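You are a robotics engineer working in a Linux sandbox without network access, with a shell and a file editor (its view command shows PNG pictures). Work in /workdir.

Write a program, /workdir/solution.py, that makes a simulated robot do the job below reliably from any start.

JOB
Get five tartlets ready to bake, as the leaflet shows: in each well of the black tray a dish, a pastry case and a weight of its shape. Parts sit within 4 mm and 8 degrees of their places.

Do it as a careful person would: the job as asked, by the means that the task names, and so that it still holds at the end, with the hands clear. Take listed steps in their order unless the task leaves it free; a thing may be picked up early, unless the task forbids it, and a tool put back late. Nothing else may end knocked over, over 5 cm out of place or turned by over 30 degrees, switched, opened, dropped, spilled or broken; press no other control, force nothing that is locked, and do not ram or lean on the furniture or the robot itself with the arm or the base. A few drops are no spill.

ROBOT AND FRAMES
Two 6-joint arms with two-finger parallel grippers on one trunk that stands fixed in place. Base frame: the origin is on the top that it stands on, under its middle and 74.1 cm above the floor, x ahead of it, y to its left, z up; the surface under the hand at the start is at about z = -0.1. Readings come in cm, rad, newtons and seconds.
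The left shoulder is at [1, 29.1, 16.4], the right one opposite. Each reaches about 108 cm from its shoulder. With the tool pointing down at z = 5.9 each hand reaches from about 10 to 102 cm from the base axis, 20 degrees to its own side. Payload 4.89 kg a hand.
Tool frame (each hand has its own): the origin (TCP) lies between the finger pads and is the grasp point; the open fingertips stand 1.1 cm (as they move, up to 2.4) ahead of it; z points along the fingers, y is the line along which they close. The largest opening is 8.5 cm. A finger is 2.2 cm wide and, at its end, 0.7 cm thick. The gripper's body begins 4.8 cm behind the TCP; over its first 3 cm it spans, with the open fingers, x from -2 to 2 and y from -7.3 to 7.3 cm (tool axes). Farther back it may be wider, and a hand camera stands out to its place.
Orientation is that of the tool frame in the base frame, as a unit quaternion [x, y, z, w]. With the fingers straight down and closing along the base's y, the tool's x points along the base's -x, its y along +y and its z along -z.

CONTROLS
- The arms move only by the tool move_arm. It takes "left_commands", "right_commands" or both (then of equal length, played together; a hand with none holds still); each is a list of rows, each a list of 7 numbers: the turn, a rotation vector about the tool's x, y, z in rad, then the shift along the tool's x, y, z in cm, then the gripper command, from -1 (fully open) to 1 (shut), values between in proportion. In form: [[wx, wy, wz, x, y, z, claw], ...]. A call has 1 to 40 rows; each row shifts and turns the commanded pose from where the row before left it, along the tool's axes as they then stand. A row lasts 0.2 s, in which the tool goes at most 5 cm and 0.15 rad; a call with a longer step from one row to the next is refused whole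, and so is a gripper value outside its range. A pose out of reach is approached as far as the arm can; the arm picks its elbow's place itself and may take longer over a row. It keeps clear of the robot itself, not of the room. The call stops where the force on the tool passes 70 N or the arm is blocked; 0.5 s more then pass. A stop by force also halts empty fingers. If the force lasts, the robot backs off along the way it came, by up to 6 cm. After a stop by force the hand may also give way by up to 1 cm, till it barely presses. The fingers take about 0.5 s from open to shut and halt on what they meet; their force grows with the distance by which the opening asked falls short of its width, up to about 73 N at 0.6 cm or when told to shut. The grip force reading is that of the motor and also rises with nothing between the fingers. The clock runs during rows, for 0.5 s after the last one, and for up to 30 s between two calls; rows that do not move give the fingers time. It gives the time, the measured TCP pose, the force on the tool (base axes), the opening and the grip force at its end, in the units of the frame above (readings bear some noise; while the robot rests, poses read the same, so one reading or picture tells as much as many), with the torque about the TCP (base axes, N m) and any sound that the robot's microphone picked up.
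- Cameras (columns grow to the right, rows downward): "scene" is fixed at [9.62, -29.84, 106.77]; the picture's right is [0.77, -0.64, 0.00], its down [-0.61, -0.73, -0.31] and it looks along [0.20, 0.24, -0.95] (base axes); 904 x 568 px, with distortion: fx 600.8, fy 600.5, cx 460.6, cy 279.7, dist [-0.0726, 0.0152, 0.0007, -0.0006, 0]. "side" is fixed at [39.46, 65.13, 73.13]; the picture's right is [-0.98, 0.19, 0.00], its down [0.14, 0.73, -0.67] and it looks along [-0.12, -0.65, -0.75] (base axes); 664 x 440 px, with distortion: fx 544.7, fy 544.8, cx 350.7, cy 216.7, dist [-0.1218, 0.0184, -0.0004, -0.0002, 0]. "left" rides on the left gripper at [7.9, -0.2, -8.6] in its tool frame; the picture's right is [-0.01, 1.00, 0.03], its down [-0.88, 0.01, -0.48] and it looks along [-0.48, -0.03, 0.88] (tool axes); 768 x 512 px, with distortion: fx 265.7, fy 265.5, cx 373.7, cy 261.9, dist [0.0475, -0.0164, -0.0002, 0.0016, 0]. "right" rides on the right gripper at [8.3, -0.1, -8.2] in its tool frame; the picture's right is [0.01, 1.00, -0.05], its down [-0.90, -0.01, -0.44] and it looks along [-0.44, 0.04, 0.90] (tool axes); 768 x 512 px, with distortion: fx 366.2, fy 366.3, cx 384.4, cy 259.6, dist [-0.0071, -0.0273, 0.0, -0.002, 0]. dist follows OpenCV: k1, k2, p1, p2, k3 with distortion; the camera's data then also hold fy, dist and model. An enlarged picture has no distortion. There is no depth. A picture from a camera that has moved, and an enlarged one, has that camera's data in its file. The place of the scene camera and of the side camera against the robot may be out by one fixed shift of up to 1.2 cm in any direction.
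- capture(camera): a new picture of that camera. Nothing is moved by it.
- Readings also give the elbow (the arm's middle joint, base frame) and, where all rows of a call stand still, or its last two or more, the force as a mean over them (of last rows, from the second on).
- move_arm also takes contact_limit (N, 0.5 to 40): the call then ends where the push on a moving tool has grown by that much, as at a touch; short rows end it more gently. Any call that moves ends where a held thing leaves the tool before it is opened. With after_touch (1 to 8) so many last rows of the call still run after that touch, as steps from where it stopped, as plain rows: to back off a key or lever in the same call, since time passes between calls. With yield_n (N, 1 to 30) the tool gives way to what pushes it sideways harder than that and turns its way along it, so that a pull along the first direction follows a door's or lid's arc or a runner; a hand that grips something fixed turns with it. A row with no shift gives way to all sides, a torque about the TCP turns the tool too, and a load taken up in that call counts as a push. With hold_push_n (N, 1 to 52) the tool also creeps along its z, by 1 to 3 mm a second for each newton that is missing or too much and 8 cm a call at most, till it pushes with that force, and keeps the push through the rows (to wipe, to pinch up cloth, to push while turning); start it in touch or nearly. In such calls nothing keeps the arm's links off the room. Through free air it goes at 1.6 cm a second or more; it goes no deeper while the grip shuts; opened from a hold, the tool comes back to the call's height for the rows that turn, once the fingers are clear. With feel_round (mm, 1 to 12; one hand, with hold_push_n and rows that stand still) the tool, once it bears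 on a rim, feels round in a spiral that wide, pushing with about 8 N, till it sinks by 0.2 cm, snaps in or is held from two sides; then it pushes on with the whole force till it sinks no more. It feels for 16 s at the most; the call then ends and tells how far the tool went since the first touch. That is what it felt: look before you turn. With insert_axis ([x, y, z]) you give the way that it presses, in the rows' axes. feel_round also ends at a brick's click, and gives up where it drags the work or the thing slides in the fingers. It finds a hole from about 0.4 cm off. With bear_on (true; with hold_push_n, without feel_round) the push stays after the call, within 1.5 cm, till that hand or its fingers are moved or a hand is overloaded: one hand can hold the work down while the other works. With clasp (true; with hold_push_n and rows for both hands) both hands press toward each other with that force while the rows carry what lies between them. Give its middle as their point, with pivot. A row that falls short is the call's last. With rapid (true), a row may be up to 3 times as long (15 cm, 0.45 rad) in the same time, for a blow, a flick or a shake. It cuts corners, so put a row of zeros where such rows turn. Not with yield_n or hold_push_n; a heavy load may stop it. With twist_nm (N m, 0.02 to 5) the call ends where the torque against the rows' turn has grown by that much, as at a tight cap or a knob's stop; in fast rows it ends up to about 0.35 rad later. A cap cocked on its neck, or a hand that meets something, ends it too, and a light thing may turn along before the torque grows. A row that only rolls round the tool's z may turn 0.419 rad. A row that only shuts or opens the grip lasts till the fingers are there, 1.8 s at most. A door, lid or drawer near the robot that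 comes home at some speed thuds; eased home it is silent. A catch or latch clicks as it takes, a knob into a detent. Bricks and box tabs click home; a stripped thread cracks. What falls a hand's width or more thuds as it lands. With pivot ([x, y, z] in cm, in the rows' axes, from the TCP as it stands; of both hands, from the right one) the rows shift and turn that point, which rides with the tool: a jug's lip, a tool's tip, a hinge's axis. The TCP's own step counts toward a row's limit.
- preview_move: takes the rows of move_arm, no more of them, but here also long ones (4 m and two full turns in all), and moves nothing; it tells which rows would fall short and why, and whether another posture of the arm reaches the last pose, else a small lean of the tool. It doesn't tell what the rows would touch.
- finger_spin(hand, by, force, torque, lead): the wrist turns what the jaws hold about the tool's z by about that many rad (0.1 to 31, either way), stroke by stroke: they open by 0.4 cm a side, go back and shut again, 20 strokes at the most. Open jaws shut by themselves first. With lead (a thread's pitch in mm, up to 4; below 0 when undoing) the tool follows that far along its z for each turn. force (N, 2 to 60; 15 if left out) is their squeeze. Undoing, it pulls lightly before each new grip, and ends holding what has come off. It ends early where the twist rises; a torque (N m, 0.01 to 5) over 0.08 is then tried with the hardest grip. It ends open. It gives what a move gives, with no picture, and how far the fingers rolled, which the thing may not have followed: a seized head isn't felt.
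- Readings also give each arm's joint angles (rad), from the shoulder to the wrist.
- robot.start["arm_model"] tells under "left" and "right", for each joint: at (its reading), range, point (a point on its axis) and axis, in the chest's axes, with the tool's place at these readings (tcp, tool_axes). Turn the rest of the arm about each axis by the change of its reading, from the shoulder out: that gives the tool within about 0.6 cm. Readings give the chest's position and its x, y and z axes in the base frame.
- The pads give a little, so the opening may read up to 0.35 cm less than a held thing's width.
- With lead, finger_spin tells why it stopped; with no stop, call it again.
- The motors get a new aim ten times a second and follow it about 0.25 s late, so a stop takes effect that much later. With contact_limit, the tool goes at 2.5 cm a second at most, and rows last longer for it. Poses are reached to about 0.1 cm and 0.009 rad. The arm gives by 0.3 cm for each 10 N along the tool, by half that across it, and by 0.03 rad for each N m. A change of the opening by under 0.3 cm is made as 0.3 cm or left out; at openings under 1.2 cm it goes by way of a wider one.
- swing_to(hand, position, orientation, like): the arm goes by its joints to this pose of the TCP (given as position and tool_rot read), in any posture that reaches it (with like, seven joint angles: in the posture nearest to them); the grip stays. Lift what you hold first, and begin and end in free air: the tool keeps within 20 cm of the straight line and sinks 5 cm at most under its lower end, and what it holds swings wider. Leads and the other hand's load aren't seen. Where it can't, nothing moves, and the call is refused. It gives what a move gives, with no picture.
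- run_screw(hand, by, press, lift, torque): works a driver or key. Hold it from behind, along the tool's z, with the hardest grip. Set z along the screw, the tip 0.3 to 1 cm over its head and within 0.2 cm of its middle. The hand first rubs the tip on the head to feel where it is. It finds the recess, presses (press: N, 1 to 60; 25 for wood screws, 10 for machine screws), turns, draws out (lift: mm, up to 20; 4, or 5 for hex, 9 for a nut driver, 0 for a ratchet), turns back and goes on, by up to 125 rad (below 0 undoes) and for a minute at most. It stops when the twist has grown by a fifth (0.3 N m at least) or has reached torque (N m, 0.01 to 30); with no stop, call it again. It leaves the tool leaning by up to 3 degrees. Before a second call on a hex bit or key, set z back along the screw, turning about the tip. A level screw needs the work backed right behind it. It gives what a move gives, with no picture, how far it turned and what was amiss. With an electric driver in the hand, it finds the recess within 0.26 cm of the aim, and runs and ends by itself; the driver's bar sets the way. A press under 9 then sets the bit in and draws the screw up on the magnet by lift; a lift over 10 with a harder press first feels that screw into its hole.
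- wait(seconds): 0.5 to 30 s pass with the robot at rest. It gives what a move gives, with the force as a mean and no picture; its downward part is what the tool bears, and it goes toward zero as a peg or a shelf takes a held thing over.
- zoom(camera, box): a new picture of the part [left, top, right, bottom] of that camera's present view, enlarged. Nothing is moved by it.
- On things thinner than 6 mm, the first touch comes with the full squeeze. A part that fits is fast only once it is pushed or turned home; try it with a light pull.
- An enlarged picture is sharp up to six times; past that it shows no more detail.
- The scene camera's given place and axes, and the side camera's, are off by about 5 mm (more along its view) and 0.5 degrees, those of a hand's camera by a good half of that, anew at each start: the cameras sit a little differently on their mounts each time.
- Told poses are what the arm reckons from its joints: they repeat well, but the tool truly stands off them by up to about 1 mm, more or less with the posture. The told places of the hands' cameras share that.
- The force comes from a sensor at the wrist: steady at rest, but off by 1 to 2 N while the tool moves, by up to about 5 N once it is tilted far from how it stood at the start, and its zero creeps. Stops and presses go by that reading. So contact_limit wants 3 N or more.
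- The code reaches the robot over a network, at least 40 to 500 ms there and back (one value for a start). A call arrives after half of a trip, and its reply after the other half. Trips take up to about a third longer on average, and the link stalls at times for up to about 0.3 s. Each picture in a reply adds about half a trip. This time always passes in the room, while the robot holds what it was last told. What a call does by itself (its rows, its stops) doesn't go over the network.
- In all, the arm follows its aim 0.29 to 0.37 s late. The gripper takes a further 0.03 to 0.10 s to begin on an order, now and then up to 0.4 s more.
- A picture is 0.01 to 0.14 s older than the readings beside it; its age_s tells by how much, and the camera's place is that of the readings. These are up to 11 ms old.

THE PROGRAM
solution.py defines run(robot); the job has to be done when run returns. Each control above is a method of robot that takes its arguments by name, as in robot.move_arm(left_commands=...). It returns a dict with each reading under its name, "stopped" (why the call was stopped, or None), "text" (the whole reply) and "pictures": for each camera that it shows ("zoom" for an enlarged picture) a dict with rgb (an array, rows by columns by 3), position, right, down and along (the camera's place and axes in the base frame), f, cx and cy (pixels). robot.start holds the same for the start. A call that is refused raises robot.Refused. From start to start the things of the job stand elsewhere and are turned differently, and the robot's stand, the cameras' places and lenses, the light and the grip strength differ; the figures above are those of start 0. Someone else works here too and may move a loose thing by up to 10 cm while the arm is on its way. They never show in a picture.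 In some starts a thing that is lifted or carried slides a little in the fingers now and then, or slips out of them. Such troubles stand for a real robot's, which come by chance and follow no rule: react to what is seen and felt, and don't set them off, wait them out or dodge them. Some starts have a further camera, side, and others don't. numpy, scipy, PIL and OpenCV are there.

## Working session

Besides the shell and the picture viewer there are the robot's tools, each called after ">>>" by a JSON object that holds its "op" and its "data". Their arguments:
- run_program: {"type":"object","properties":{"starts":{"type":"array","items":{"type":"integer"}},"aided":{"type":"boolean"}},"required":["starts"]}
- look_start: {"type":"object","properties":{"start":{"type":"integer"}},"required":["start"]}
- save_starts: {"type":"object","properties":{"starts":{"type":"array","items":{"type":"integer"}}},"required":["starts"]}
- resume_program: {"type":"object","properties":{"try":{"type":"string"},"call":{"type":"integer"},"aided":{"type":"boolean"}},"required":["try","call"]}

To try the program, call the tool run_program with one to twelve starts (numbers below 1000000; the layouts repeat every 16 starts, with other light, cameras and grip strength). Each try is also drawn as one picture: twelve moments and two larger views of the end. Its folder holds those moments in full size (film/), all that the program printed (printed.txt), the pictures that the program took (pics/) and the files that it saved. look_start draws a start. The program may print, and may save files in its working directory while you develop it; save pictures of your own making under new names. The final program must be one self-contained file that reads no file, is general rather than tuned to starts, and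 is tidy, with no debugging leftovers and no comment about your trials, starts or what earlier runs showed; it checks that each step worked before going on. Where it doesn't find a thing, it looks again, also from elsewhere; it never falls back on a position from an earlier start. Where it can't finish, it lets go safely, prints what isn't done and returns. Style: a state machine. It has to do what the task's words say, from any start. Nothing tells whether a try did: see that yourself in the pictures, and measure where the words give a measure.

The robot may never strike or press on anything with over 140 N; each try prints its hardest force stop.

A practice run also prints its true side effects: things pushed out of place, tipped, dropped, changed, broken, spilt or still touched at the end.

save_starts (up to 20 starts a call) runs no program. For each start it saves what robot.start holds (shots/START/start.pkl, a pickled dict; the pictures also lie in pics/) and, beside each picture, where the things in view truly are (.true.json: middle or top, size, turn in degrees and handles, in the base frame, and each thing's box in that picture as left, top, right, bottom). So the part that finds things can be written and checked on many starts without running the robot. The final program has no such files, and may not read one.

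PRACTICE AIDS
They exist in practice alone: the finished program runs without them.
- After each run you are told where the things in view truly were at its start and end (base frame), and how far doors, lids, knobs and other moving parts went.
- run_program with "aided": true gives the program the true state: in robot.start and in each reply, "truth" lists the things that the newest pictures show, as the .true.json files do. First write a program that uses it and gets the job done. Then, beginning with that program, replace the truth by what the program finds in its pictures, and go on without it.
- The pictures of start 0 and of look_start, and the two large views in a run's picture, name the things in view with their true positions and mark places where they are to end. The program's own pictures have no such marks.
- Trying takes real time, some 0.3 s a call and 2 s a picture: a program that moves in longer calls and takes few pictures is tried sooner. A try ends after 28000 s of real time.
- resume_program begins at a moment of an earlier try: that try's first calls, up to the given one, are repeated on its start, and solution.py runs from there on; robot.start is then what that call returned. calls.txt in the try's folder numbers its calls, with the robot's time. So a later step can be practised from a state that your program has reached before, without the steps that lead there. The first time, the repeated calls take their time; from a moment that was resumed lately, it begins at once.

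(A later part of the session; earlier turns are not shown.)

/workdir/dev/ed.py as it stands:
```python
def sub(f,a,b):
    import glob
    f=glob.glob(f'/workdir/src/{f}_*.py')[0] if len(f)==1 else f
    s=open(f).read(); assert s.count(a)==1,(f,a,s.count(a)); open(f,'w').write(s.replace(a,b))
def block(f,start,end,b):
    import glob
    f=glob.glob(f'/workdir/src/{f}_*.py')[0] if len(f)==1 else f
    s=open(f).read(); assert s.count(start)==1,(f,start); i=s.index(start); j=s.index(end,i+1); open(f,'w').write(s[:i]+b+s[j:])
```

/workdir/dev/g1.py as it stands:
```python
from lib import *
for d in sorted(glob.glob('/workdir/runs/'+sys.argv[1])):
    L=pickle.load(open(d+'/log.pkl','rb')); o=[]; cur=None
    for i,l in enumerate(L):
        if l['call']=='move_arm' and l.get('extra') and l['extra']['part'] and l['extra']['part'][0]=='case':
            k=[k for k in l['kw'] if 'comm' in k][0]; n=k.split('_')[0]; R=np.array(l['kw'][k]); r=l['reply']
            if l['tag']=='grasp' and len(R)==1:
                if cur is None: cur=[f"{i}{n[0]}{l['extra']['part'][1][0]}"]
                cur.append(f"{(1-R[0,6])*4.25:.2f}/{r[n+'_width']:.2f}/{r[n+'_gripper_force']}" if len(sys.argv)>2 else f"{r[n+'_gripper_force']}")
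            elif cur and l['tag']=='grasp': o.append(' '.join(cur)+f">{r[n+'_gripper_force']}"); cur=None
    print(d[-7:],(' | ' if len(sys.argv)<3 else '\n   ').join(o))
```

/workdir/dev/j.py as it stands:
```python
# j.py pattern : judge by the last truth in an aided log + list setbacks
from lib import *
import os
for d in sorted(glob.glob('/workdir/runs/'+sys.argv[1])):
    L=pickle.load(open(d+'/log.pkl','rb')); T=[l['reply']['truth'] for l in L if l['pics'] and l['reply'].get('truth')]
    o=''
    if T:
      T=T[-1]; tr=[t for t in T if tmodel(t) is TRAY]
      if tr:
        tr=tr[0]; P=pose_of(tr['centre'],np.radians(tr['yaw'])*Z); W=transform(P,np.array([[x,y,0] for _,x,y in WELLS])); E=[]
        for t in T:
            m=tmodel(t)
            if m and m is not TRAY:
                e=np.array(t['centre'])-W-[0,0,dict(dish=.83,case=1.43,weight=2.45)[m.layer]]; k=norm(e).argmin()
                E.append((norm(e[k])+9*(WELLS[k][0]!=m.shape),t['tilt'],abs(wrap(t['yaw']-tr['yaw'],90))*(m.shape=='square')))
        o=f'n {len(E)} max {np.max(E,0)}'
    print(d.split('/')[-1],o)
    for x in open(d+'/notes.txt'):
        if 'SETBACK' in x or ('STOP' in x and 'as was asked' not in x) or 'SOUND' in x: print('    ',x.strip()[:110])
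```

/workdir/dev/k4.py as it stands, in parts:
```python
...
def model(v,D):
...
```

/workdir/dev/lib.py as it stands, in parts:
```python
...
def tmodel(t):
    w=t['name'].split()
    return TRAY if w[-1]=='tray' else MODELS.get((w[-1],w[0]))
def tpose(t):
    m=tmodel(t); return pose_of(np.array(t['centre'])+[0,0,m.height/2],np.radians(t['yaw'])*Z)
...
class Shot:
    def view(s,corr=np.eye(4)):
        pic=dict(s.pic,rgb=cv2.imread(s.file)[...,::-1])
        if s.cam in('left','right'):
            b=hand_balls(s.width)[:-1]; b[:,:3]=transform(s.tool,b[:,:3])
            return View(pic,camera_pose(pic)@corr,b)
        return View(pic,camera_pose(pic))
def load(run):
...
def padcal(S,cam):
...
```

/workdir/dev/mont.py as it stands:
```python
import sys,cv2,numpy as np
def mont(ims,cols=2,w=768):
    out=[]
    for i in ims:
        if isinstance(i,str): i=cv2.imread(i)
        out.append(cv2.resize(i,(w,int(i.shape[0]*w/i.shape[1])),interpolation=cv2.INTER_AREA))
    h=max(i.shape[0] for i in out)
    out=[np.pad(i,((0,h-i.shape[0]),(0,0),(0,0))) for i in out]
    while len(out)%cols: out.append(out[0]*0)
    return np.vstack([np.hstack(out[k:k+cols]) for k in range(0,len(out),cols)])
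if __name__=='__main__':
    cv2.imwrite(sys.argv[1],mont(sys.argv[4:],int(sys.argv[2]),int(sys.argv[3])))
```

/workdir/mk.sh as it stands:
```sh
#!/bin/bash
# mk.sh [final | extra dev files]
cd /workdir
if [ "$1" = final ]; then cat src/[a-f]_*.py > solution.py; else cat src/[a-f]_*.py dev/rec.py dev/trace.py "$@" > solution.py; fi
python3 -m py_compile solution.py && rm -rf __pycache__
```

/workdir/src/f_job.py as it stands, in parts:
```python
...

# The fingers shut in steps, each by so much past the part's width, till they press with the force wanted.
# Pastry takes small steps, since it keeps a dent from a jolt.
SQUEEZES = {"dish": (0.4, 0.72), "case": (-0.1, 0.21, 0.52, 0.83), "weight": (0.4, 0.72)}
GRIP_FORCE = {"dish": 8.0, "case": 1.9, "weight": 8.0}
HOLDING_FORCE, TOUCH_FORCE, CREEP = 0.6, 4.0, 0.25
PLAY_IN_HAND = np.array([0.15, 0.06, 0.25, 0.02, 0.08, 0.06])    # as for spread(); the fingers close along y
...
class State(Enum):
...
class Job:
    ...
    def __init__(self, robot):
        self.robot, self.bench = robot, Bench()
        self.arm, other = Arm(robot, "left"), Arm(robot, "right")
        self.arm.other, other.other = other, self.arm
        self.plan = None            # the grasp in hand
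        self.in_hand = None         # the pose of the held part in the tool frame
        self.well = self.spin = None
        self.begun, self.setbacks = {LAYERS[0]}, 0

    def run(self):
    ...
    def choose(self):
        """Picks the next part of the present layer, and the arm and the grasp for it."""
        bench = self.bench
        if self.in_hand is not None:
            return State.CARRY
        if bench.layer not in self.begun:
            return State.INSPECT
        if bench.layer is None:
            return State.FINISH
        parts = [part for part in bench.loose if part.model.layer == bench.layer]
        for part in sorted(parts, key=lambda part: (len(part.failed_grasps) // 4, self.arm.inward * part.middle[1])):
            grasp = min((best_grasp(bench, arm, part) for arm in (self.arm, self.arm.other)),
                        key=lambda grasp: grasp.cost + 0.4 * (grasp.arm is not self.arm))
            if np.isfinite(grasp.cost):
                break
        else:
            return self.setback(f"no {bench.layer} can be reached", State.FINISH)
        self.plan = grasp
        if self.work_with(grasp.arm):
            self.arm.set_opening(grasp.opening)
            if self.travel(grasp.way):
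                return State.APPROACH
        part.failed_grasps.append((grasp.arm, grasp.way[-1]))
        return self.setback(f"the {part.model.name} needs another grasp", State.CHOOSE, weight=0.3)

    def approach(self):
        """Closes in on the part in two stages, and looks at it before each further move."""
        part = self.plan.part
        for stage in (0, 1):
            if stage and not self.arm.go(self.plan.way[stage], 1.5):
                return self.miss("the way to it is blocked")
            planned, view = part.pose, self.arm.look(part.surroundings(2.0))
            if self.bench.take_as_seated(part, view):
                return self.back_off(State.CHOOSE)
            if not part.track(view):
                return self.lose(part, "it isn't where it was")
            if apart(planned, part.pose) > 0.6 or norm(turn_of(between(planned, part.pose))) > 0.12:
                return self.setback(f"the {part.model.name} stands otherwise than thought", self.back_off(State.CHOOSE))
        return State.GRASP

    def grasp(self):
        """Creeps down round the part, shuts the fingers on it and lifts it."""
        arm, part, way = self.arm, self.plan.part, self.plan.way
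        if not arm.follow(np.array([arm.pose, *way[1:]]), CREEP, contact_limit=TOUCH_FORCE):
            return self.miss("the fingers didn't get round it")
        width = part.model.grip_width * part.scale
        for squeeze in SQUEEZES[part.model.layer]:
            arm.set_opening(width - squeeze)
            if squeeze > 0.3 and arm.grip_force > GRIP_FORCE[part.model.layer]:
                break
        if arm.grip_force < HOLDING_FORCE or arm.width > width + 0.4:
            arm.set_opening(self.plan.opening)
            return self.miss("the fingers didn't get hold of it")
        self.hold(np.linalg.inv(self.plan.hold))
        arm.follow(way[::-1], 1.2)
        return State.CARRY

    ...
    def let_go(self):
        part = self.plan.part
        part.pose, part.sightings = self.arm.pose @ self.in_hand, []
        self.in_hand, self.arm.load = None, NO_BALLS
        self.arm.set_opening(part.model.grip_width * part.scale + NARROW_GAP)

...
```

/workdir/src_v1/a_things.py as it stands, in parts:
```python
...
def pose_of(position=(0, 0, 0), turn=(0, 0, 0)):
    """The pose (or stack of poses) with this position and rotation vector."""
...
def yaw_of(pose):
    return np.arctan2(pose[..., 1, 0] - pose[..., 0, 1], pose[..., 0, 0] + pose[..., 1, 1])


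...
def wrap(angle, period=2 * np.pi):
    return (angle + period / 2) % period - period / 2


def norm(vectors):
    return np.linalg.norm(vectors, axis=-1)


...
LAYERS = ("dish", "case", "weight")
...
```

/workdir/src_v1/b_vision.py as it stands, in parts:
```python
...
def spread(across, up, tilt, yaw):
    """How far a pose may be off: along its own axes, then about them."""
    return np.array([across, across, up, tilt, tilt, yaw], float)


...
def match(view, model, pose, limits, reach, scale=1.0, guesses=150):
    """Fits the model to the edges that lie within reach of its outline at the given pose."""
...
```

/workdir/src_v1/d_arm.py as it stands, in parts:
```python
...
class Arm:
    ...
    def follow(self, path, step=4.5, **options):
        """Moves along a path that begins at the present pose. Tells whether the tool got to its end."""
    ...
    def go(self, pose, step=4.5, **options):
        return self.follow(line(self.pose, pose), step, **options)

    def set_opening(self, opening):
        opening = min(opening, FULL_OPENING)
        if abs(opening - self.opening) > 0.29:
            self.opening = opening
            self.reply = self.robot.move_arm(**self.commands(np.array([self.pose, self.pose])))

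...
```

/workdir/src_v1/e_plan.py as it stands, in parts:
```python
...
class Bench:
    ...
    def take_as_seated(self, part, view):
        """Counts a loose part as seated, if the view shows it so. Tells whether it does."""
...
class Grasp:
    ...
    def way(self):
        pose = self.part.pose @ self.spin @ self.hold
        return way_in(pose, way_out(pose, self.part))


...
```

>>> {"op": "run_program", "data": {"starts": [61,62,55], "aided": true}}

```text
start 61: the program ran to its end; ended at 919 s after 251 calls; force stops 0; side effects: none; picture: runs/019_start61/film.png
truly, at the start (base frame, cm): tartlet tray middle [24.5, 6.3, 0.1], turned -91.0 degrees; round tartlet dish middle [32.3, -33.0, 1.6], turned 114.0 degrees; round pastry case middle [23.0, 23.9, 1.8], turned -136.0 degrees; round pastry weight middle [42.9, -4.6, 2.5], turned -71.0 degrees; round tartlet dish middle [21.8, 51.0, 0.6], turned -47.0 degrees; round pastry case middle [22.0, -24.5, 1.8], turned 31.0 degrees; round pastry weight middle [42.1, 3.1, 2.5], turned 147.0 degrees; round tartlet dish middle [31.8, -12.8, 1.6], turned 10.0 degrees; round pastry case middle [14.4, -11.9, 0.8], turned -88.0 degrees; round pastry weight middle [44.9, -9.8, 2.5], turned 168.0 degrees; square tartlet dish middle [38.7, 46.7, 1.2], turned 37.0 degrees; square pastry case middle [20.2, 35.4, 1.8], turned 32.0 degrees; square pastry weight middle [37.8, 12.9, 2.5], turned -155.0 degrees; square tartlet dish middle [37.2, 36.0, 1.6], turned 38.0 degrees; square pastry case middle [13.6, -25.7, 0.8], turned 178.0 degrees; square pastry weight middle [39.7, 17.2, 2.5], turned -167.0 degrees
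truly, at the end (base frame, cm): tartlet tray middle [24.5, 6.3, 0.1], turned -91.0 degrees; round tartlet dish middle [32.3, -33.0, 1.6], turned 114.0 degrees; round pastry case middle [23.6, 24.6, 1.8], turned -131.0 degrees; round pastry weight middle [42.9, -4.6, 2.5], turned -71.0 degrees; round tartlet dish middle [21.8, 51.0, 0.6], turned -47.0 degrees; round pastry case middle [22.4, -25.3, 1.8], turned 38.0 degrees; round pastry weight middle [42.1, 3.1, 2.5], turned 147.0 degrees; round tartlet dish middle [31.8, -12.8, 1.6], turned 10.0 degrees; round pastry case middle [14.4, -11.9, 0.8], turned -86.0 degrees; round pastry weight middle [44.9, -9.8, 2.5], turned 168.0 degrees; square tartlet dish middle [38.8, 46.7, 1.2], turned 37.0 degrees; square pastry case middle [20.1, 35.7, 1.8], turned 31.0 degrees; square pastry weight middle [37.8, 12.9, 2.5], turned -155.0 degrees; square tartlet dish middle [37.2, 36.0, 1.6], turned 38.0 degrees; square pastry case middle [13.6, -26.5, 0.8], turned 179.0 degrees; square pastry weight middle [39.7, 17.2, 2.5], turned -167.0 degrees

start 62: the program ran to its end; ended at 1518 s after 343 calls; force stops 0; side effects: none; picture: runs/019_start62/film.png
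truly, at the start (base frame, cm): tartlet tray middle [29.3, 4.7, 0.4], turned -84.0 degrees; round tartlet dish middle [34.2, 40.5, 1.8], turned 101.0 degrees; round pastry case middle [39.0, -19.0, 2.0], turned 159.0 degrees; round pastry weight middle [41.0, 18.6, 2.7], turned -146.0 degrees; round tartlet dish middle [20.0, 40.3, 1.8], turned 113.0 degrees; round pastry case middle [27.1, -25.9, 2.0], turned -30.0 degrees; round pastry weight middle [41.1, 13.8, 2.7], turned -114.0 degrees; round tartlet dish middle [25.4, 16.9, 1.9], turned -113.0 degrees; round pastry case middle [24.9, -13.6, 2.0], turned 160.0 degrees; round pastry weight middle [44.2, -2.3, 2.7], turned -30.0 degrees; square tartlet dish middle [25.8, 44.3, 1.8], turned -89.0 degrees; square pastry case middle [34.7, -30.0, 2.0], turned -5.0 degrees; square pastry weight middle [42.5, 3.6, 2.7], turned -37.0 degrees; square tartlet dish middle [33.1, 28.1, 1.8], turned -74.0 degrees; square pastry case middle [15.8, -25.0, 1.0], turned 176.0 degrees; square pastry weight middle [47.6, -6.6, 2.7], turned 81.0 degrees
truly, at the end (base frame, cm): tartlet tray middle [29.3, 4.7, 0.4], turned -84.0 degrees; round tartlet dish middle [34.2, 40.5, 1.8], turned 101.0 degrees; round pastry case middle [39.4, -19.3, 2.0], turned 170.0 degrees; round pastry weight middle [41.0, 18.6, 2.7], turned -146.0 degrees; round tartlet dish middle [20.0, 40.3, 1.8], turned 113.0 degrees; round pastry case middle [27.2, -25.9, 2.0], turned -33.0 degrees; round pastry weight middle [41.1, 13.8, 2.7], turned -114.0 degrees; round tartlet dish middle [25.4, 16.9, 1.9], turned -113.0 degrees; round pastry case middle [25.3, -14.1, 2.0], turned 154.0 degrees; round pastry weight middle [44.2, -2.3, 2.7], turned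 -30.0 degrees; square tartlet dish middle [25.8, 44.3, 1.8], turned -89.0 degrees; square pastry case middle [34.4, -30.0, 2.0], turned -5.0 degrees; square pastry weight middle [42.5, 3.6, 2.7], turned -37.0 degrees; square tartlet dish middle [33.1, 28.1, 1.8], turned -74.0 degrees; square pastry case middle [15.8, -25.2, 1.0], turned 175.0 degrees; square pastry weight middle [47.6, -6.6, 2.7], turned 81.0 degrees

start 55: the program ran to its end; ended at 909 s after 237 calls; force stops 0; side effects: none; picture: runs/019_start55/film.png
truly, at the start (base frame, cm): tartlet tray middle [27.4, 1.1, -0.4], turned -90.0 degrees; round tartlet dish middle [37.5, 28.9, 1.0], turned 105.0 degrees; round pastry case middle [19.3, 43.1, 1.2], turned -69.0 degrees; round pastry weight middle [41.2, 11.3, 1.9], turned -56.0 degrees; round tartlet dish middle [21.8, -38.9, 1.0], turned -179.0 degrees; round pastry case middle [32.4, -26.7, 1.2], turned 92.0 degrees; round pastry weight middle [43.8, -1.0, 1.9], turned 117.0 degrees; round tartlet dish middle [20.1, 22.6, 0.6], turned -22.0 degrees; round pastry case middle [14.2, -22.3, 0.2], turned -91.0 degrees; round pastry weight middle [44.2, -14.2, 1.9], turned 123.0 degrees; square tartlet dish middle [31.6, 41.4, 1.0], turned -100.0 degrees; square pastry case middle [34.3, -38.7, 1.2], turned -129.0 degrees; square pastry weight middle [39.7, 4.7, 1.9], turned -98.0 degrees; square tartlet dish middle [26.0, 31.6, 1.0], turned 4.0 degrees; square pastry case middle [21.7, -13.8, 0.8], turned 125.0 degrees; square pastry weight middle [41.3, -9.7, 1.9], turned -95.0 degrees
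truly, at the end (base frame, cm): tartlet tray middle [27.4, 1.2, -0.4], turned -90.0 degrees; round tartlet dish middle [37.5, 28.9, 1.0], turned 105.0 degrees; round pastry case middle [17.9, 43.1, 0.9], turned -74.0 degrees; round pastry weight middle [41.2, 11.3, 1.9], turned -56.0 degrees; round tartlet dish middle [22.0, -38.9, 1.0], turned -179.0 degrees; round pastry case middle [32.6, -26.5, 1.2], turned 101.0 degrees; round pastry weight middle [43.8, -1.0, 1.9], turned 117.0 degrees; round tartlet dish middle [20.1, 22.6, 0.6], turned -22.0 degrees; round pastry case middle [14.2, -22.7, 0.2], turned -86.0 degrees; round pastry weight middle [44.2, -14.2, 1.9], turned 123.0 degrees; square tartlet dish middle [31.6, 41.4, 1.0], turned -100.0 degrees; square pastry case middle [34.6, -38.6, 1.2], turned -128.0 degrees; square pastry weight middle [39.7, 4.7, 1.9], turned -98.0 degrees; square tartlet dish middle [26.0, 31.6, 1.0], turned 4.0 degrees; square pastry case middle [21.9, -13.8, 0.8], turned 125.0 degrees; square pastry weight middle [41.3, -9.7, 1.9], turned -95.0 degrees
```

```bash
cd /workdir; for d in runs/019_*; do echo $d; grep RES $d/notes.txt; done
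```

```text
runs/019_start55
[63 t=186] RES r square case w 5.05 d0 0.1 | .2: n24 st0 F1.0 d0.1 | .3: n24 st2 F0.5 d0.2 | .1.4: n24 st2 F0.5 d0.25
[126 t=480] RES r round case w 5.47 d0 0.1 | .2: n24 st0 F1.0 d0.1 | .3: n24 st1 F0.8 d0.1 | .1.4: n24 st2 F0.6 d0.15 | .4: n24 st1 F0.9 d0.15 | .2.5: n24 st2 F1.2 d0.2 | .5: n24 st2 F0.8 d0.2 | .6: n24 st2 F0.5 d0.3
[179 t=695] RES l round case w 5.46 d0 0.05 | .2: n24 st0 F0.7 d0.05 | .3: n24 st1 F0.5 d0.05 | .1.4: n24 st1 F0.8 d0.15 | .4: n24 st0 F1.2 d0.15 | .2.5: n24 st0 F1.4 d0.3
[212 t=822] RES l round case w 5.45 d0 0.1 | .2: n24 st0 F0.9 d0.1 | .3: n24 st0 F0.6 d-0.05 | .1.4: n24 st0 F0.3 d0.6
[236 t=906] RES l square case w 5.04 d0 0.05 | .2: n24 st0 F0.9 d0.1 | .3: n24 st1 F0.6 d0.25
runs/019_start61
[74 t=237] RES l square case w 5.03 d0 0.05 | .2: n24 st1 F0.5 d0.1 | .3: n24 st0 F1.1 d0.1 | .1.4: n24 st0 F2.1 d0.1 | .4: n24 st0 F1.8 d0.35
[111 t=366] RES r square case w 5.06 d0 0.05 | .2: n24 st0 F1.0 d0.05 | .3: n24 st0 F1.0 d0.1 | .1.4: n24 st2 F0.7 d0.25
[164 t=589] RES l round case w 5.45 d0 0.05 | .2: n24 st0 F0.7 d0.1 | .3: n24 st1 F0.7 d0.05 | .1.4: n24 st0 F2.0 d0.05 | .4: n24 st2 F1.0 d0.2 | .2.5: n24 st0 F1.9 d0.25
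[217 t=800] RES r round case w 5.46 d0 0.1 | .2: n24 st0 F1.0 d0.1 | .3: n24 st1 F0.7 d0.1 | .1.4: n24 st1 F0.9 d0.15 | .4: n24 st0 F1.6 d0.2 | .2.5: n24 st3 F1.0 d0.55
[250 t=917] RES r round case w 5.47 d0 0.1 | .2: n24 st0 F0.6 d0.05 | .3: n24 st0 F2.2 d0.15 | .1.4: n24 st1 F1.3 d0.25
runs/019_start62
[93 t=360] RES r square case w 5.04 d0 0.05 | .2: n24 st0 F1.4 d0.05 | .3: n24 st0 F1.4 d0.05 | .1.4: n24 st1 F2.2 d0.1 | .4: n24 st0 F2.3 d0.05 | .2.5: n24 st1 F2.8 d0.2 | .5: n24 st0 F2.1 d0.2 | .6: n24 st0 F1.9 d0.25
[156 t=653] RES r round case w 5.46 d0 0.1 | .2: n24 st0 F0.4 d0.1 | .3: n24 st1 F0.8 d0.1 | .1.4: n24 st0 F1.7 d0.1 | .4: n24 st0 F1.5 d0.1 | .2.5: n24 st1 F3.5 d0.1 | .5: n24 st0 F1.7 d0.1 | .6: n24 st0 F2.5 d0.1
[216 t=921] RES l square case w 5.04 d0 0.05 | .2: n24 st0 F0.9 d0.05 | .3: n24 st0 F0.9 d0.05 | .1.4: n24 st0 F1.9 d0.1 | .4: n24 st0 F1.3 d0.15 | .2.5: n24 st0 F2.3 d0.2 | .5: n24 st0 F2.0 d0.25
[279 t=1216] RES l round case w 5.47 d0 0.1 | .2: n24 st0 F0.7 d0.05 | .3: n24 st1 F0.7 d0.1 | .1.4: n24 st0 F1.1 d0.1 | .4: n24 st0 F0.9 d0.05 | .2.5: n24 st1 F2.4 d0.1 | .5: n24 st0 F1.7 d0.1 | .6: n24 st1 F2.6 d0.1
[342 t=1514] RES l round case w 5.47 d0 0.1 | .2: n24 st0 F0.7 d0.1 | .3: n24 st1 F1.3 d0.1 | .1.4: n24 st0 F1.7 d0.1 | .4: n24 st0 F1.4 d0.1 | .2.5: n24 st2 F1.9 d0.1 | .5: n24 st0 F2.1 d0.1 | .6: n24 st0 F2.4 d0.1
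```

```bash
cd /workdir/dev; export OMP_NUM_THREADS=1 OPENBLAS_NUM_THREADS=1; cat > dent.py <<'E'
from lib import *
def dent(s,cal,near=None):
    v=s.view(cal[0]); at=s.tool[:3,3] if near is None else near
    t=min([t for t in s.truth if 'case' in t['name']],key=lambda t:norm(np.array(t['centre'])-at)); m=tmodel(t); P=tpose(t)
    if t['tilt']>3: return None
    ty=yaw_of(s.tool@pose_of(turn=np.pi*Y)); y=ty if m.shape=='round' else ty+wrap(yaw_of(P)-ty,np.pi/2); P=pose_of(P[:3,3],y*Z)
    best=max(((match(v,m,P,spread(0.25,0.01,0.002,0.05 if m.shape=='square' else 0.001),0.5,1.005-(d*Y+e*X)/m.grip_width,20).score,d,e) for d in np.arange(-0.1,0.65,0.05) for e in (-0.1,0,0.1)))
    return round(best[1],2)+0.0,best[2]
if __name__=='__main__':
  for run in sys.argv[1:]:
    L,S=load(run); cal={c:padcal(S,c) for c in('left','right')}; print(run); o=''; F=[]; byi={s.i:s for s in S}
    for i,l in enumerate(L):
        if l['call']=='move_arm':
            k=[k for k in l['kw'] if 'comm' in k][0]; n=k.split('_')[0]; R=np.array(l['kw'][k]); r=l['reply']
            if len(R)>30 and np.abs(R[:,:6]).max()==0: F.append('s'+r['stopped'].split()[3] if r['stopped'] else str(r[n+'_gripper_force']))
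            elif len(R)>3 and o: print('  ',o); o=''
        if i in byi and F: o+=' '.join(F)+f' d{(dent(byi[i],cal[byi[i].cam]) or [None])[0]} | '; F=[]
E
python3 dent.py 019_start55 019_start61; python3 - <<'E'
from dent import *
for run in ('014_start60','014_start61','014_start62','014_start63'):
    L,S=load(run); cal={c:padcal(S,c) for c in('left','right')}
    print(run,[(s.i,float(dent(s,cal[s.cam])[0])) for s in S if s.tag=='check' and s.extra['part'][0]=='case'])
E
```

```text
019_start55
   1.5 0.8 0.6 d0.05 | s40 s40 0.6 d0.1 | s36 s36 0.6 1.0 d0.2 | 
   1.2 0.9 0.9 d-0.05 | s40 1.1 1.3 d-0.05 | s36 1.0 1.2 s36 d0.05 | 0.9 s40 1.6 d0.05 | 1.3 s36 2.3 s36 d0.1 | 1.3 s40 s40 d0.1 | s40 s40 1.1 d0.15 | 
   0.1 0.9 1.0 d-0.05 | 0.1 s40 1.3 d-0.05 | s36 1.3 0.5 1.5 d0.0 | 1.6 0.8 1.2 d0.0 | 1.0 1.5 1.5 1.7 d0.15 | 
   1.0 1.2 0.5 d0.0 | 1.2 0.0 0.6 dNone | 0.1 0.7 0.3 0.0 dNone | 
   1.4 1.0 0.3 dNone | s40 0.7 1.1 dNone | 
019_start61
   s40 0.4 0.8 d0.05 | 1.5 0.7 1.2 d0.05 | 2.1 2.0 2.3 1.9 d0.05 | 2.2 2.2 0.9 d0.35 | 
   1.0 1.0 1.0 d0.0 | 0.8 1.2 1.0 d0.05 | s36 1.3 s36 0.8 d0.2 | 
   0.6 1.1 0.4 d-0.05 | 0.6 1.5 s40 d0.0 | 1.5 2.3 1.9 2.4 d0.0 | 1.4 s40 s40 d0.1 | 1.7 2.9 1.6 1.3 d0.1 | 
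   0.9 1.2 0.8 d0.0 | s40 1.1 1.1 d0.0 | s36 0.8 1.3 1.3 d0.1 | 1.4 0.9 2.5 d0.1 | 2.7 s36 s36 s36 d0.15 | 
   0.5 0.8 0.6 d0.0 | 2.8 1.4 2.3 d0.05 | 2.4 s36 1.0 1.8 d0.2 | 
014_start60 [(172, 0.0), (192, 0.25), (211, -0.1), (230, -0.05), (249, -0.05)]
014_start61 [(161, -0.1), (185, 0.4), (208, -0.05), (231, 0.0), (250, 0.0)]
014_start62 [(139, -0.05), (173, -0.05), (197, 0.4), (217, 0.1), (237, 0.0)]
014_start63 [(201, -0.05), (220, -0.05), (239, -0.1), (263, -0.1), (282, -0.05)]
```

```bash
cd /workdir/dev; python3 - <<'E'
from ed import *
block('f','# The fingers shut in steps','HOLDING_FORCE, TOUCH','''# The fingers shut in steps, each by so much past the part's width, till they press with the force wanted.
# Pastry would keep a dent, so they stop at its wall and take one least step from there.
SQUEEZES = {"dish": (0.4, 0.72), "case": (0.02, 0.33), "weight": (0.4, 0.72)}
GRIP_FORCE = {"dish": 8.0, "case": 0.0, "weight": 8.0}
''')
block('f','            arm.set_opening(width - squeeze)','            arm.set_opening(self.plan.opening)','''            arm.set_opening(width - squeeze - 0.05 * min(self.slips, 2))
            if squeeze > 0.3 and arm.grip_force >= GRIP_FORCE[part.model.layer]:
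                break
        if arm.grip_force < GRIP_FORCE[part.model.layer] or arm.width > width + 0.4:
''')
sub('f','''        arm.follow(way[::-1], 1.2)
        return State.CARRY''','''        if not arm.follow(way[::-1], 1.2):
            arm.go(way[0], 1.2)
        return State.CARRY''')
sub('f','''self.begun, self.setbacks = {LAYERS[0]}, 0''','''self.begun, self.setbacks = {LAYERS[0]}, 0
        self.slips = 0              # since the last part was seated; each makes the next grip a little firmer''')
sub('f','''        if self.bench.take_as_seated(part, view):
            return State.CHOOSE''','''        if self.bench.take_as_seated(part, view):
            self.slips = 0
            return State.CHOOSE''')
sub('f','''        if self.in_hand is not None:
            self.let_go()
        self.bench.loose.remove(part)''','''        if self.in_hand is not None:
            self.slips += 1
            self.let_go()
        self.bench.loose.remove(part)''')
E
cd ..; ./mk.sh
```

```text
(no output)
```

>>> {"op": "run_program", "data": {"starts": [61,62,85,86], "aided": true}}

```text
start 61: the program ran to its end; ended at 527 s after 358 calls; force stops 0; side effects: none; picture: runs/020_start61/film.png
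truly, at the start (base frame, cm): tartlet tray middle [24.5, 6.3, 0.1], turned -91.0 degrees; round tartlet dish middle [32.3, -33.0, 1.6], turned 114.0 degrees; round pastry case middle [23.0, 23.9, 1.8], turned -136.0 degrees; round pastry weight middle [42.9, -4.6, 2.5], turned -71.0 degrees; round tartlet dish middle [21.8, 51.0, 0.6], turned -47.0 degrees; round pastry case middle [22.0, -24.5, 1.8], turned 31.0 degrees; round pastry weight middle [42.1, 3.1, 2.5], turned 147.0 degrees; round tartlet dish middle [31.8, -12.8, 1.6], turned 10.0 degrees; round pastry case middle [14.4, -11.9, 0.8], turned -88.0 degrees; round pastry weight middle [44.9, -9.8, 2.5], turned 168.0 degrees; square tartlet dish middle [38.7, 46.7, 1.2], turned 37.0 degrees; square pastry case middle [20.2, 35.4, 1.8], turned 32.0 degrees; square pastry weight middle [37.8, 12.9, 2.5], turned -155.0 degrees; square tartlet dish middle [37.2, 36.0, 1.6], turned 38.0 degrees; square pastry case middle [13.6, -25.7, 0.8], turned 178.0 degrees; square pastry weight middle [39.7, 17.2, 2.5], turned -167.0 degrees
truly, at the end (base frame, cm): tartlet tray middle [24.5, 6.3, 0.1], turned -91.0 degrees; round tartlet dish middle [28.4, -2.6, 1.0], turned 127.0 degrees; round pastry case middle [28.9, 15.0, 1.6], turned -139.0 degrees; round pastry weight middle [28.5, -2.5, 2.6], turned -72.0 degrees; round tartlet dish middle [28.9, 15.1, 1.0], turned -50.0 degrees; round pastry case middle [28.5, -2.5, 1.6], turned 30.0 degrees; round pastry weight middle [29.0, 15.1, 2.6], turned 146.0 degrees; round tartlet dish middle [28.7, 6.1, 1.0], turned 9.0 degrees; round pastry case middle [28.8, 6.2, 1.6], turned -90.0 degrees; round pastry weight middle [28.8, 6.3, 2.6], turned 166.0 degrees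; square tartlet dish middle [20.1, 2.1, 1.0], turned -2.0 degrees; square pastry case middle [20.4, 10.8, 1.6], turned -1.0 degrees; square pastry weight middle [20.3, 2.1, 2.6], turned 179.0 degrees; square tartlet dish middle [20.4, 10.8, 1.0], turned 88.0 degrees; square pastry case middle [20.3, 2.1, 1.6], turned 178.0 degrees; square pastry weight middle [20.3, 10.9, 2.6], turned 179.0 degrees
Setback: the round case has to be found again: it isn't where it was.
All five tartlets are ready to bake.

start 62: the program ran to its end; ended at 571 s after 312 calls; force stops 0; side effects: none; picture: runs/020_start62/film.png
truly, at the start (base frame, cm): tartlet tray middle [29.3, 4.7, 0.4], turned -84.0 degrees; round tartlet dish middle [34.2, 40.5, 1.8], turned 101.0 degrees; round pastry case middle [39.0, -19.0, 2.0], turned 159.0 degrees; round pastry weight middle [41.0, 18.6, 2.7], turned -146.0 degrees; round tartlet dish middle [20.0, 40.3, 1.8], turned 113.0 degrees; round pastry case middle [27.1, -25.9, 2.0], turned -30.0 degrees; round pastry weight middle [41.1, 13.8, 2.7], turned -114.0 degrees; round tartlet dish middle [25.4, 16.9, 1.9], turned -113.0 degrees; round pastry case middle [24.9, -13.6, 2.0], turned 160.0 degrees; round pastry weight middle [44.2, -2.3, 2.7], turned -30.0 degrees; square tartlet dish middle [25.8, 44.3, 1.8], turned -89.0 degrees; square pastry case middle [34.7, -30.0, 2.0], turned -5.0 degrees; square pastry weight middle [42.5, 3.6, 2.7], turned -37.0 degrees; square tartlet dish middle [33.1, 28.1, 1.8], turned -74.0 degrees; square pastry case middle [15.8, -25.0, 1.0], turned 176.0 degrees; square pastry weight middle [47.6, -6.6, 2.7], turned 81.0 degrees
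truly, at the end (base frame, cm): tartlet tray middle [29.3, 4.7, 0.4], turned -84.0 degrees; round tartlet dish middle [34.4, -3.6, 1.2], turned 107.0 degrees; round pastry case middle [32.5, 13.9, 1.8], turned 165.0 degrees; round pastry weight middle [32.4, 14.0, 2.8], turned -139.0 degrees; round tartlet dish middle [33.5, 5.0, 1.2], turned 13.0 degrees; round pastry case middle [34.3, -3.6, 1.8], turned -25.0 degrees; round pastry weight middle [33.4, 5.1, 2.8], turned -126.0 degrees; round tartlet dish middle [32.5, 13.8, 1.2], turned -107.0 degrees; round pastry case middle [33.5, 5.1, 1.8], turned 166.0 degrees; round pastry weight middle [34.2, -3.6, 2.8], turned -39.0 degrees; square tartlet dish middle [24.8, 8.6, 1.2], turned -84.0 degrees; square pastry case middle [25.5, -0.2, 1.8], turned 6.0 degrees; square pastry weight middle [25.4, -0.1, 2.8], turned -84.0 degrees; square tartlet dish middle [25.5, -0.1, 1.2], turned -84.0 degrees; square pastry case middle [24.7, 8.7, 1.8], turned -174.0 degrees; square pastry weight middle [24.6, 8.6, 2.8], turned 96.0 degrees
All five tartlets are ready to bake.

start 85: the program ran to its end; ended at 471 s after 346 calls; force stops 0; side effects: none; picture: runs/020_start85/film.png
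truly, at the start (base frame, cm): tartlet tray middle [22.5, 0.9, 0.1], turned -93.0 degrees; round tartlet dish middle [30.1, -29.4, 1.5], turned 108.0 degrees; round pastry case middle [32.7, 28.9, 1.7], turned 79.0 degrees; round pastry weight middle [40.7, 14.7, 2.4], turned 165.0 degrees; round tartlet dish middle [22.9, 44.0, 1.1], turned -48.0 degrees; round pastry case middle [18.4, -30.2, 1.7], turned 164.0 degrees; round pastry weight middle [41.6, 8.3, 2.4], turned 38.0 degrees; round tartlet dish middle [21.2, 16.4, 1.5], turned 73.0 degrees; round pastry case middle [12.1, -26.7, 0.7], turned -102.0 degrees; round pastry weight middle [40.5, -11.1, 2.4], turned -135.0 degrees; square tartlet dish middle [31.2, -17.4, 1.5], turned 111.0 degrees; square pastry case middle [26.9, 23.9, 1.7], turned 147.0 degrees; square pastry weight middle [41.9, 1.3, 2.4], turned 67.0 degrees; square tartlet dish middle [33.3, 38.6, 1.5], turned 90.0 degrees; square pastry case middle [15.7, -16.7, 1.3], turned 53.0 degrees; square pastry weight middle [40.0, -5.5, 2.4], turned 26.0 degrees
truly, at the end (base frame, cm): tartlet tray middle [22.5, 0.9, 0.1], turned -93.0 degrees; round tartlet dish middle [26.1, -8.2, 0.9], turned 120.0 degrees; round pastry case middle [27.1, 9.4, 1.5], turned 75.0 degrees; round pastry weight middle [27.1, 9.5, 2.5], turned 162.0 degrees; round tartlet dish middle [26.6, 0.6, 0.9], turned -7.0 degrees; round pastry case middle [26.7, 0.7, 1.5], turned 177.0 degrees; round pastry weight middle [26.6, 0.6, 2.5], turned 47.0 degrees; round tartlet dish middle [27.1, 9.5, 0.9], turned 69.0 degrees; round pastry case middle [26.2, -8.1, 1.5], turned -105.0 degrees; round pastry weight middle [26.2, -8.2, 2.5], turned -138.0 degrees; square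 tartlet dish middle [18.4, 5.4, 0.9], turned 87.0 degrees; square pastry case middle [18.4, 5.5, 1.5], turned 177.0 degrees; square pastry weight middle [18.5, 5.5, 2.5], turned 88.0 degrees; square tartlet dish middle [18.0, -3.4, 0.9], turned 87.0 degrees; square pastry case middle [18.1, -3.3, 1.5], turned -2.0 degrees; square pastry weight middle [18.0, -3.3, 2.5], turned -4.0 degrees
Setback: the round case needs another grasp.
Setback: the round weight has to be found again: it slipped out of the fingers.
All five tartlets are ready to bake.

start 86: the program ran to its end; ended at 583 s after 319 calls; force stops 0; side effects: none; picture: runs/020_start86/film.png
truly, at the start (base frame, cm): tartlet tray middle [26.2, -9.7, 0.0], turned -89.0 degrees; round tartlet dish middle [20.0, -52.4, 1.5], turned 49.0 degrees; round pastry case middle [27.2, -33.6, 1.7], turned -13.0 degrees; round pastry weight middle [40.4, 5.5, 1.4], turned 53.0 degrees; round tartlet dish middle [28.0, 33.2, 1.5], turned 36.0 degrees; round pastry case middle [18.6, -39.4, 1.7], turned -104.0 degrees; round pastry weight middle [40.4, -17.1, 2.4], turned 89.0 degrees; round tartlet dish middle [14.5, 4.7, 0.5], turned 151.0 degrees; round pastry case middle [26.6, -47.1, 1.7], turned -65.0 degrees; round pastry weight middle [38.0, -21.7, 2.4], turned 154.0 degrees; square tartlet dish middle [31.1, 16.8, 1.5], turned 89.0 degrees; square pastry case middle [18.2, 33.4, 1.7], turned -65.0 degrees; square pastry weight middle [40.3, -11.1, 2.4], turned -125.0 degrees; square tartlet dish middle [31.6, 25.5, 1.5], turned -107.0 degrees; square pastry case middle [15.8, -25.7, 0.7], turned -6.0 degrees; square pastry weight middle [39.3, -4.0, 2.4], turned 93.0 degrees
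truly, at the end (base frame, cm): tartlet tray middle [26.2, -9.7, 0.0], turned -89.0 degrees; round tartlet dish middle [30.4, -18.4, 0.9], turned 49.0 degrees; round pastry case middle [30.3, -0.8, 1.5], turned -11.0 degrees; round pastry weight middle [30.2, -0.8, 2.5], turned 52.0 degrees; round tartlet dish middle [30.3, -9.7, 0.9], turned 36.0 degrees; round pastry case middle [30.4, -9.6, 1.5], turned -29.0 degrees; round pastry weight middle [30.4, -9.5, 2.5], turned 90.0 degrees; round tartlet dish middle [30.3, -0.8, 0.9], turned 153.0 degrees; round pastry case middle [30.5, -18.4, 1.5], turned -65.0 degrees; round pastry weight middle [30.4, -18.3, 2.5], turned 153.0 degrees; square tartlet dish middle [22.0, -5.5, 0.9], turned 91.0 degrees; square pastry case middle [21.9, -5.4, 1.5], turned -89.0 degrees; square pastry weight middle [22.0, -14.1, 2.5], turned -179.0 degrees; square tartlet dish middle [22.1, -14.2, 0.9], turned -89.0 degrees; square pastry case middle [22.0, -14.1, 1.5], turned 1.0 degrees; square pastry weight middle [21.8, -5.2, 2.5], turned 91.0 degrees
All five tartlets are ready to bake.
```

```bash
cd /workdir/dev; python3 j.py '020_*'; python3 g1.py '020_*'; grep -h "HELD.*case" ../runs/020_*/notes.txt | cut -d' ' -f6- | cut -c1-90
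```

```text
020_start61 n 15 max [0.19 0.   1.  ]
     [137 t=210] STOP stopped in row 1 (right hand): the held thing left the tool; the commanded pose is now the me
     [180 t=280] SETBACK the round case has to be found again: it isn't where it was
020_start62 n 15 max [0.2 0.  0. ]
020_start85 n 15 max [0.18 0.   1.  ]
     [127 t=190] SETBACK the round case needs another grasp
     [246 t=346] STOP stopped in row 8 (left hand): the held thing left the tool; the commanded pose is now the mea
     [249 t=349] SETBACK the round weight has to be found again: it slipped out of the fingers
020_start86 n 15 max [0.22 0.   0.  ]
start61 136rs 0.0 0.1>0.6 | 159ls 0.1 1.8>1.6 | 213rr 0.0 2.3>2.0 | 235lr 0.0 1.4>1.5 | 253lr 0.3 1.5>0.9
start62 128rs 0.0 1.3>1.2 | 147rr 0.0 0.6>0.5 | 171ls 0.2 1.9>0.9 | 189lr 0.0 1.5>1.3 | 207lr 0.1 1.2>1.3
start85 134lr 0.0 1.5>0.7 | 152ls 0.0 3.1>2.5 | 170ls 0.1 3.1>2.6 | 188lr 0.1 1.3>0.8 | 206lr 0.0 0.7>0.7
start86 128rr 0.0 1.0>0.9 | 150lr 0.1 0.7>1.2 | 174rs 0.0 1.8>0.7 | 196lr 0.1 1.0>0.8 | 214ls 0.1 3.6>3.1
HELD square case 0.75 0.86 [ 0.08 -0.01 -0.02] [-0.2  0.2  0.2]
HELD square case 0.72 1.00 [ 0.05 -0.02 -0.05] [-0.2 -0.4 -0.3]
HELD square case 0.69 0.99 [ 0.06  0.03 -0.07] [ 0.1 -0.2  0.1]
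HELD round case 0.71 1.00 [ 0.04 -0.02 -0.23] [0.1 0.4 0.7]
HELD round case 0.64 1.00 [ 0.03  0.02 -0.13] [-0.2 -0.  -0.6]
HELD round case 0.63 1.00 [ 0.06  0.01 -0.08] [-0.  -0.2 -0.1]
HELD square case 0.68 1.00 [ 0.04 -0.    0.02] [ 0.1  1.6 -0.1]
HELD square case 0.79 1.00 [-0.11  0.    0.04] [ 0.1 -0.7 -0. ]
HELD round case 0.73 1.00 [ 0.06 -0.    0.  ] [-0.1  1.9 -0.1]
HELD round case 0.71 1.00 [-0.    0.    0.01] [-0.   0.2 -0. ]
HELD round case 0.78 1.00 [-0.07  0.   -0.02] [-0.1 -1.6 -0. ]
HELD square case 0.68 0.96 [ 0.07  0.01 -0.17] [-0.   0.1  0.1]
HELD round case 0.65 1.00 [ 0.09  0.   -0.11] [-0.3 -0.2 -0.4]
HELD round case 0.67 1.00 [ 0.13  0.02 -0.02] [-0.1  1.3 -0.3]
HELD round case 0.70 1.00 [0.   0.01 0.02] [0.3 2.4 0.4]
HELD square case 0.68 0.96 [ 0.14  0.01 -0.16] [-0.1  0.6  0.1]
HELD square case 0.60 1.00 [ 0.01  0.06 -0.28] [ 0.9  0.  -0.8]
HELD round case 0.68 1.00 [-0.    0.03 -0.09] [-0.3  0.2 -0.6]
HELD round case 0.71 1.00 [ 0.09  0.02 -0.05] [ 0.   0.4 -0.1]
HELD round case 0.68 1.00 [-0.06  0.02  0.02] [-0.2  0.5 -0.5]
HELD round case 0.76 0.89 [-0.02  0.01 -0.  ] [ 0.3 -0.   0.3]
HELD round case 0.68 1.00 [ 0.05  0.01 -0.03] [-0.  -0.4 -0.1]
HELD round case 0.78 0.89 [-0.06 -0.01  0.04] [0.1 0.4 0.1]
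HELD square case 0.75 0.98 [ 0.03 -0.01 -0.09] [ 0.1 -0.3 -0.1]
HELD round case 0.67 1.00 [ 0.07  0.02 -0.07] [ 0.3 -0.4  0.3]
HELD square case 0.70 0.97 [ 0.09  0.05 -0.19] [0.3 0.1 0.4]
```

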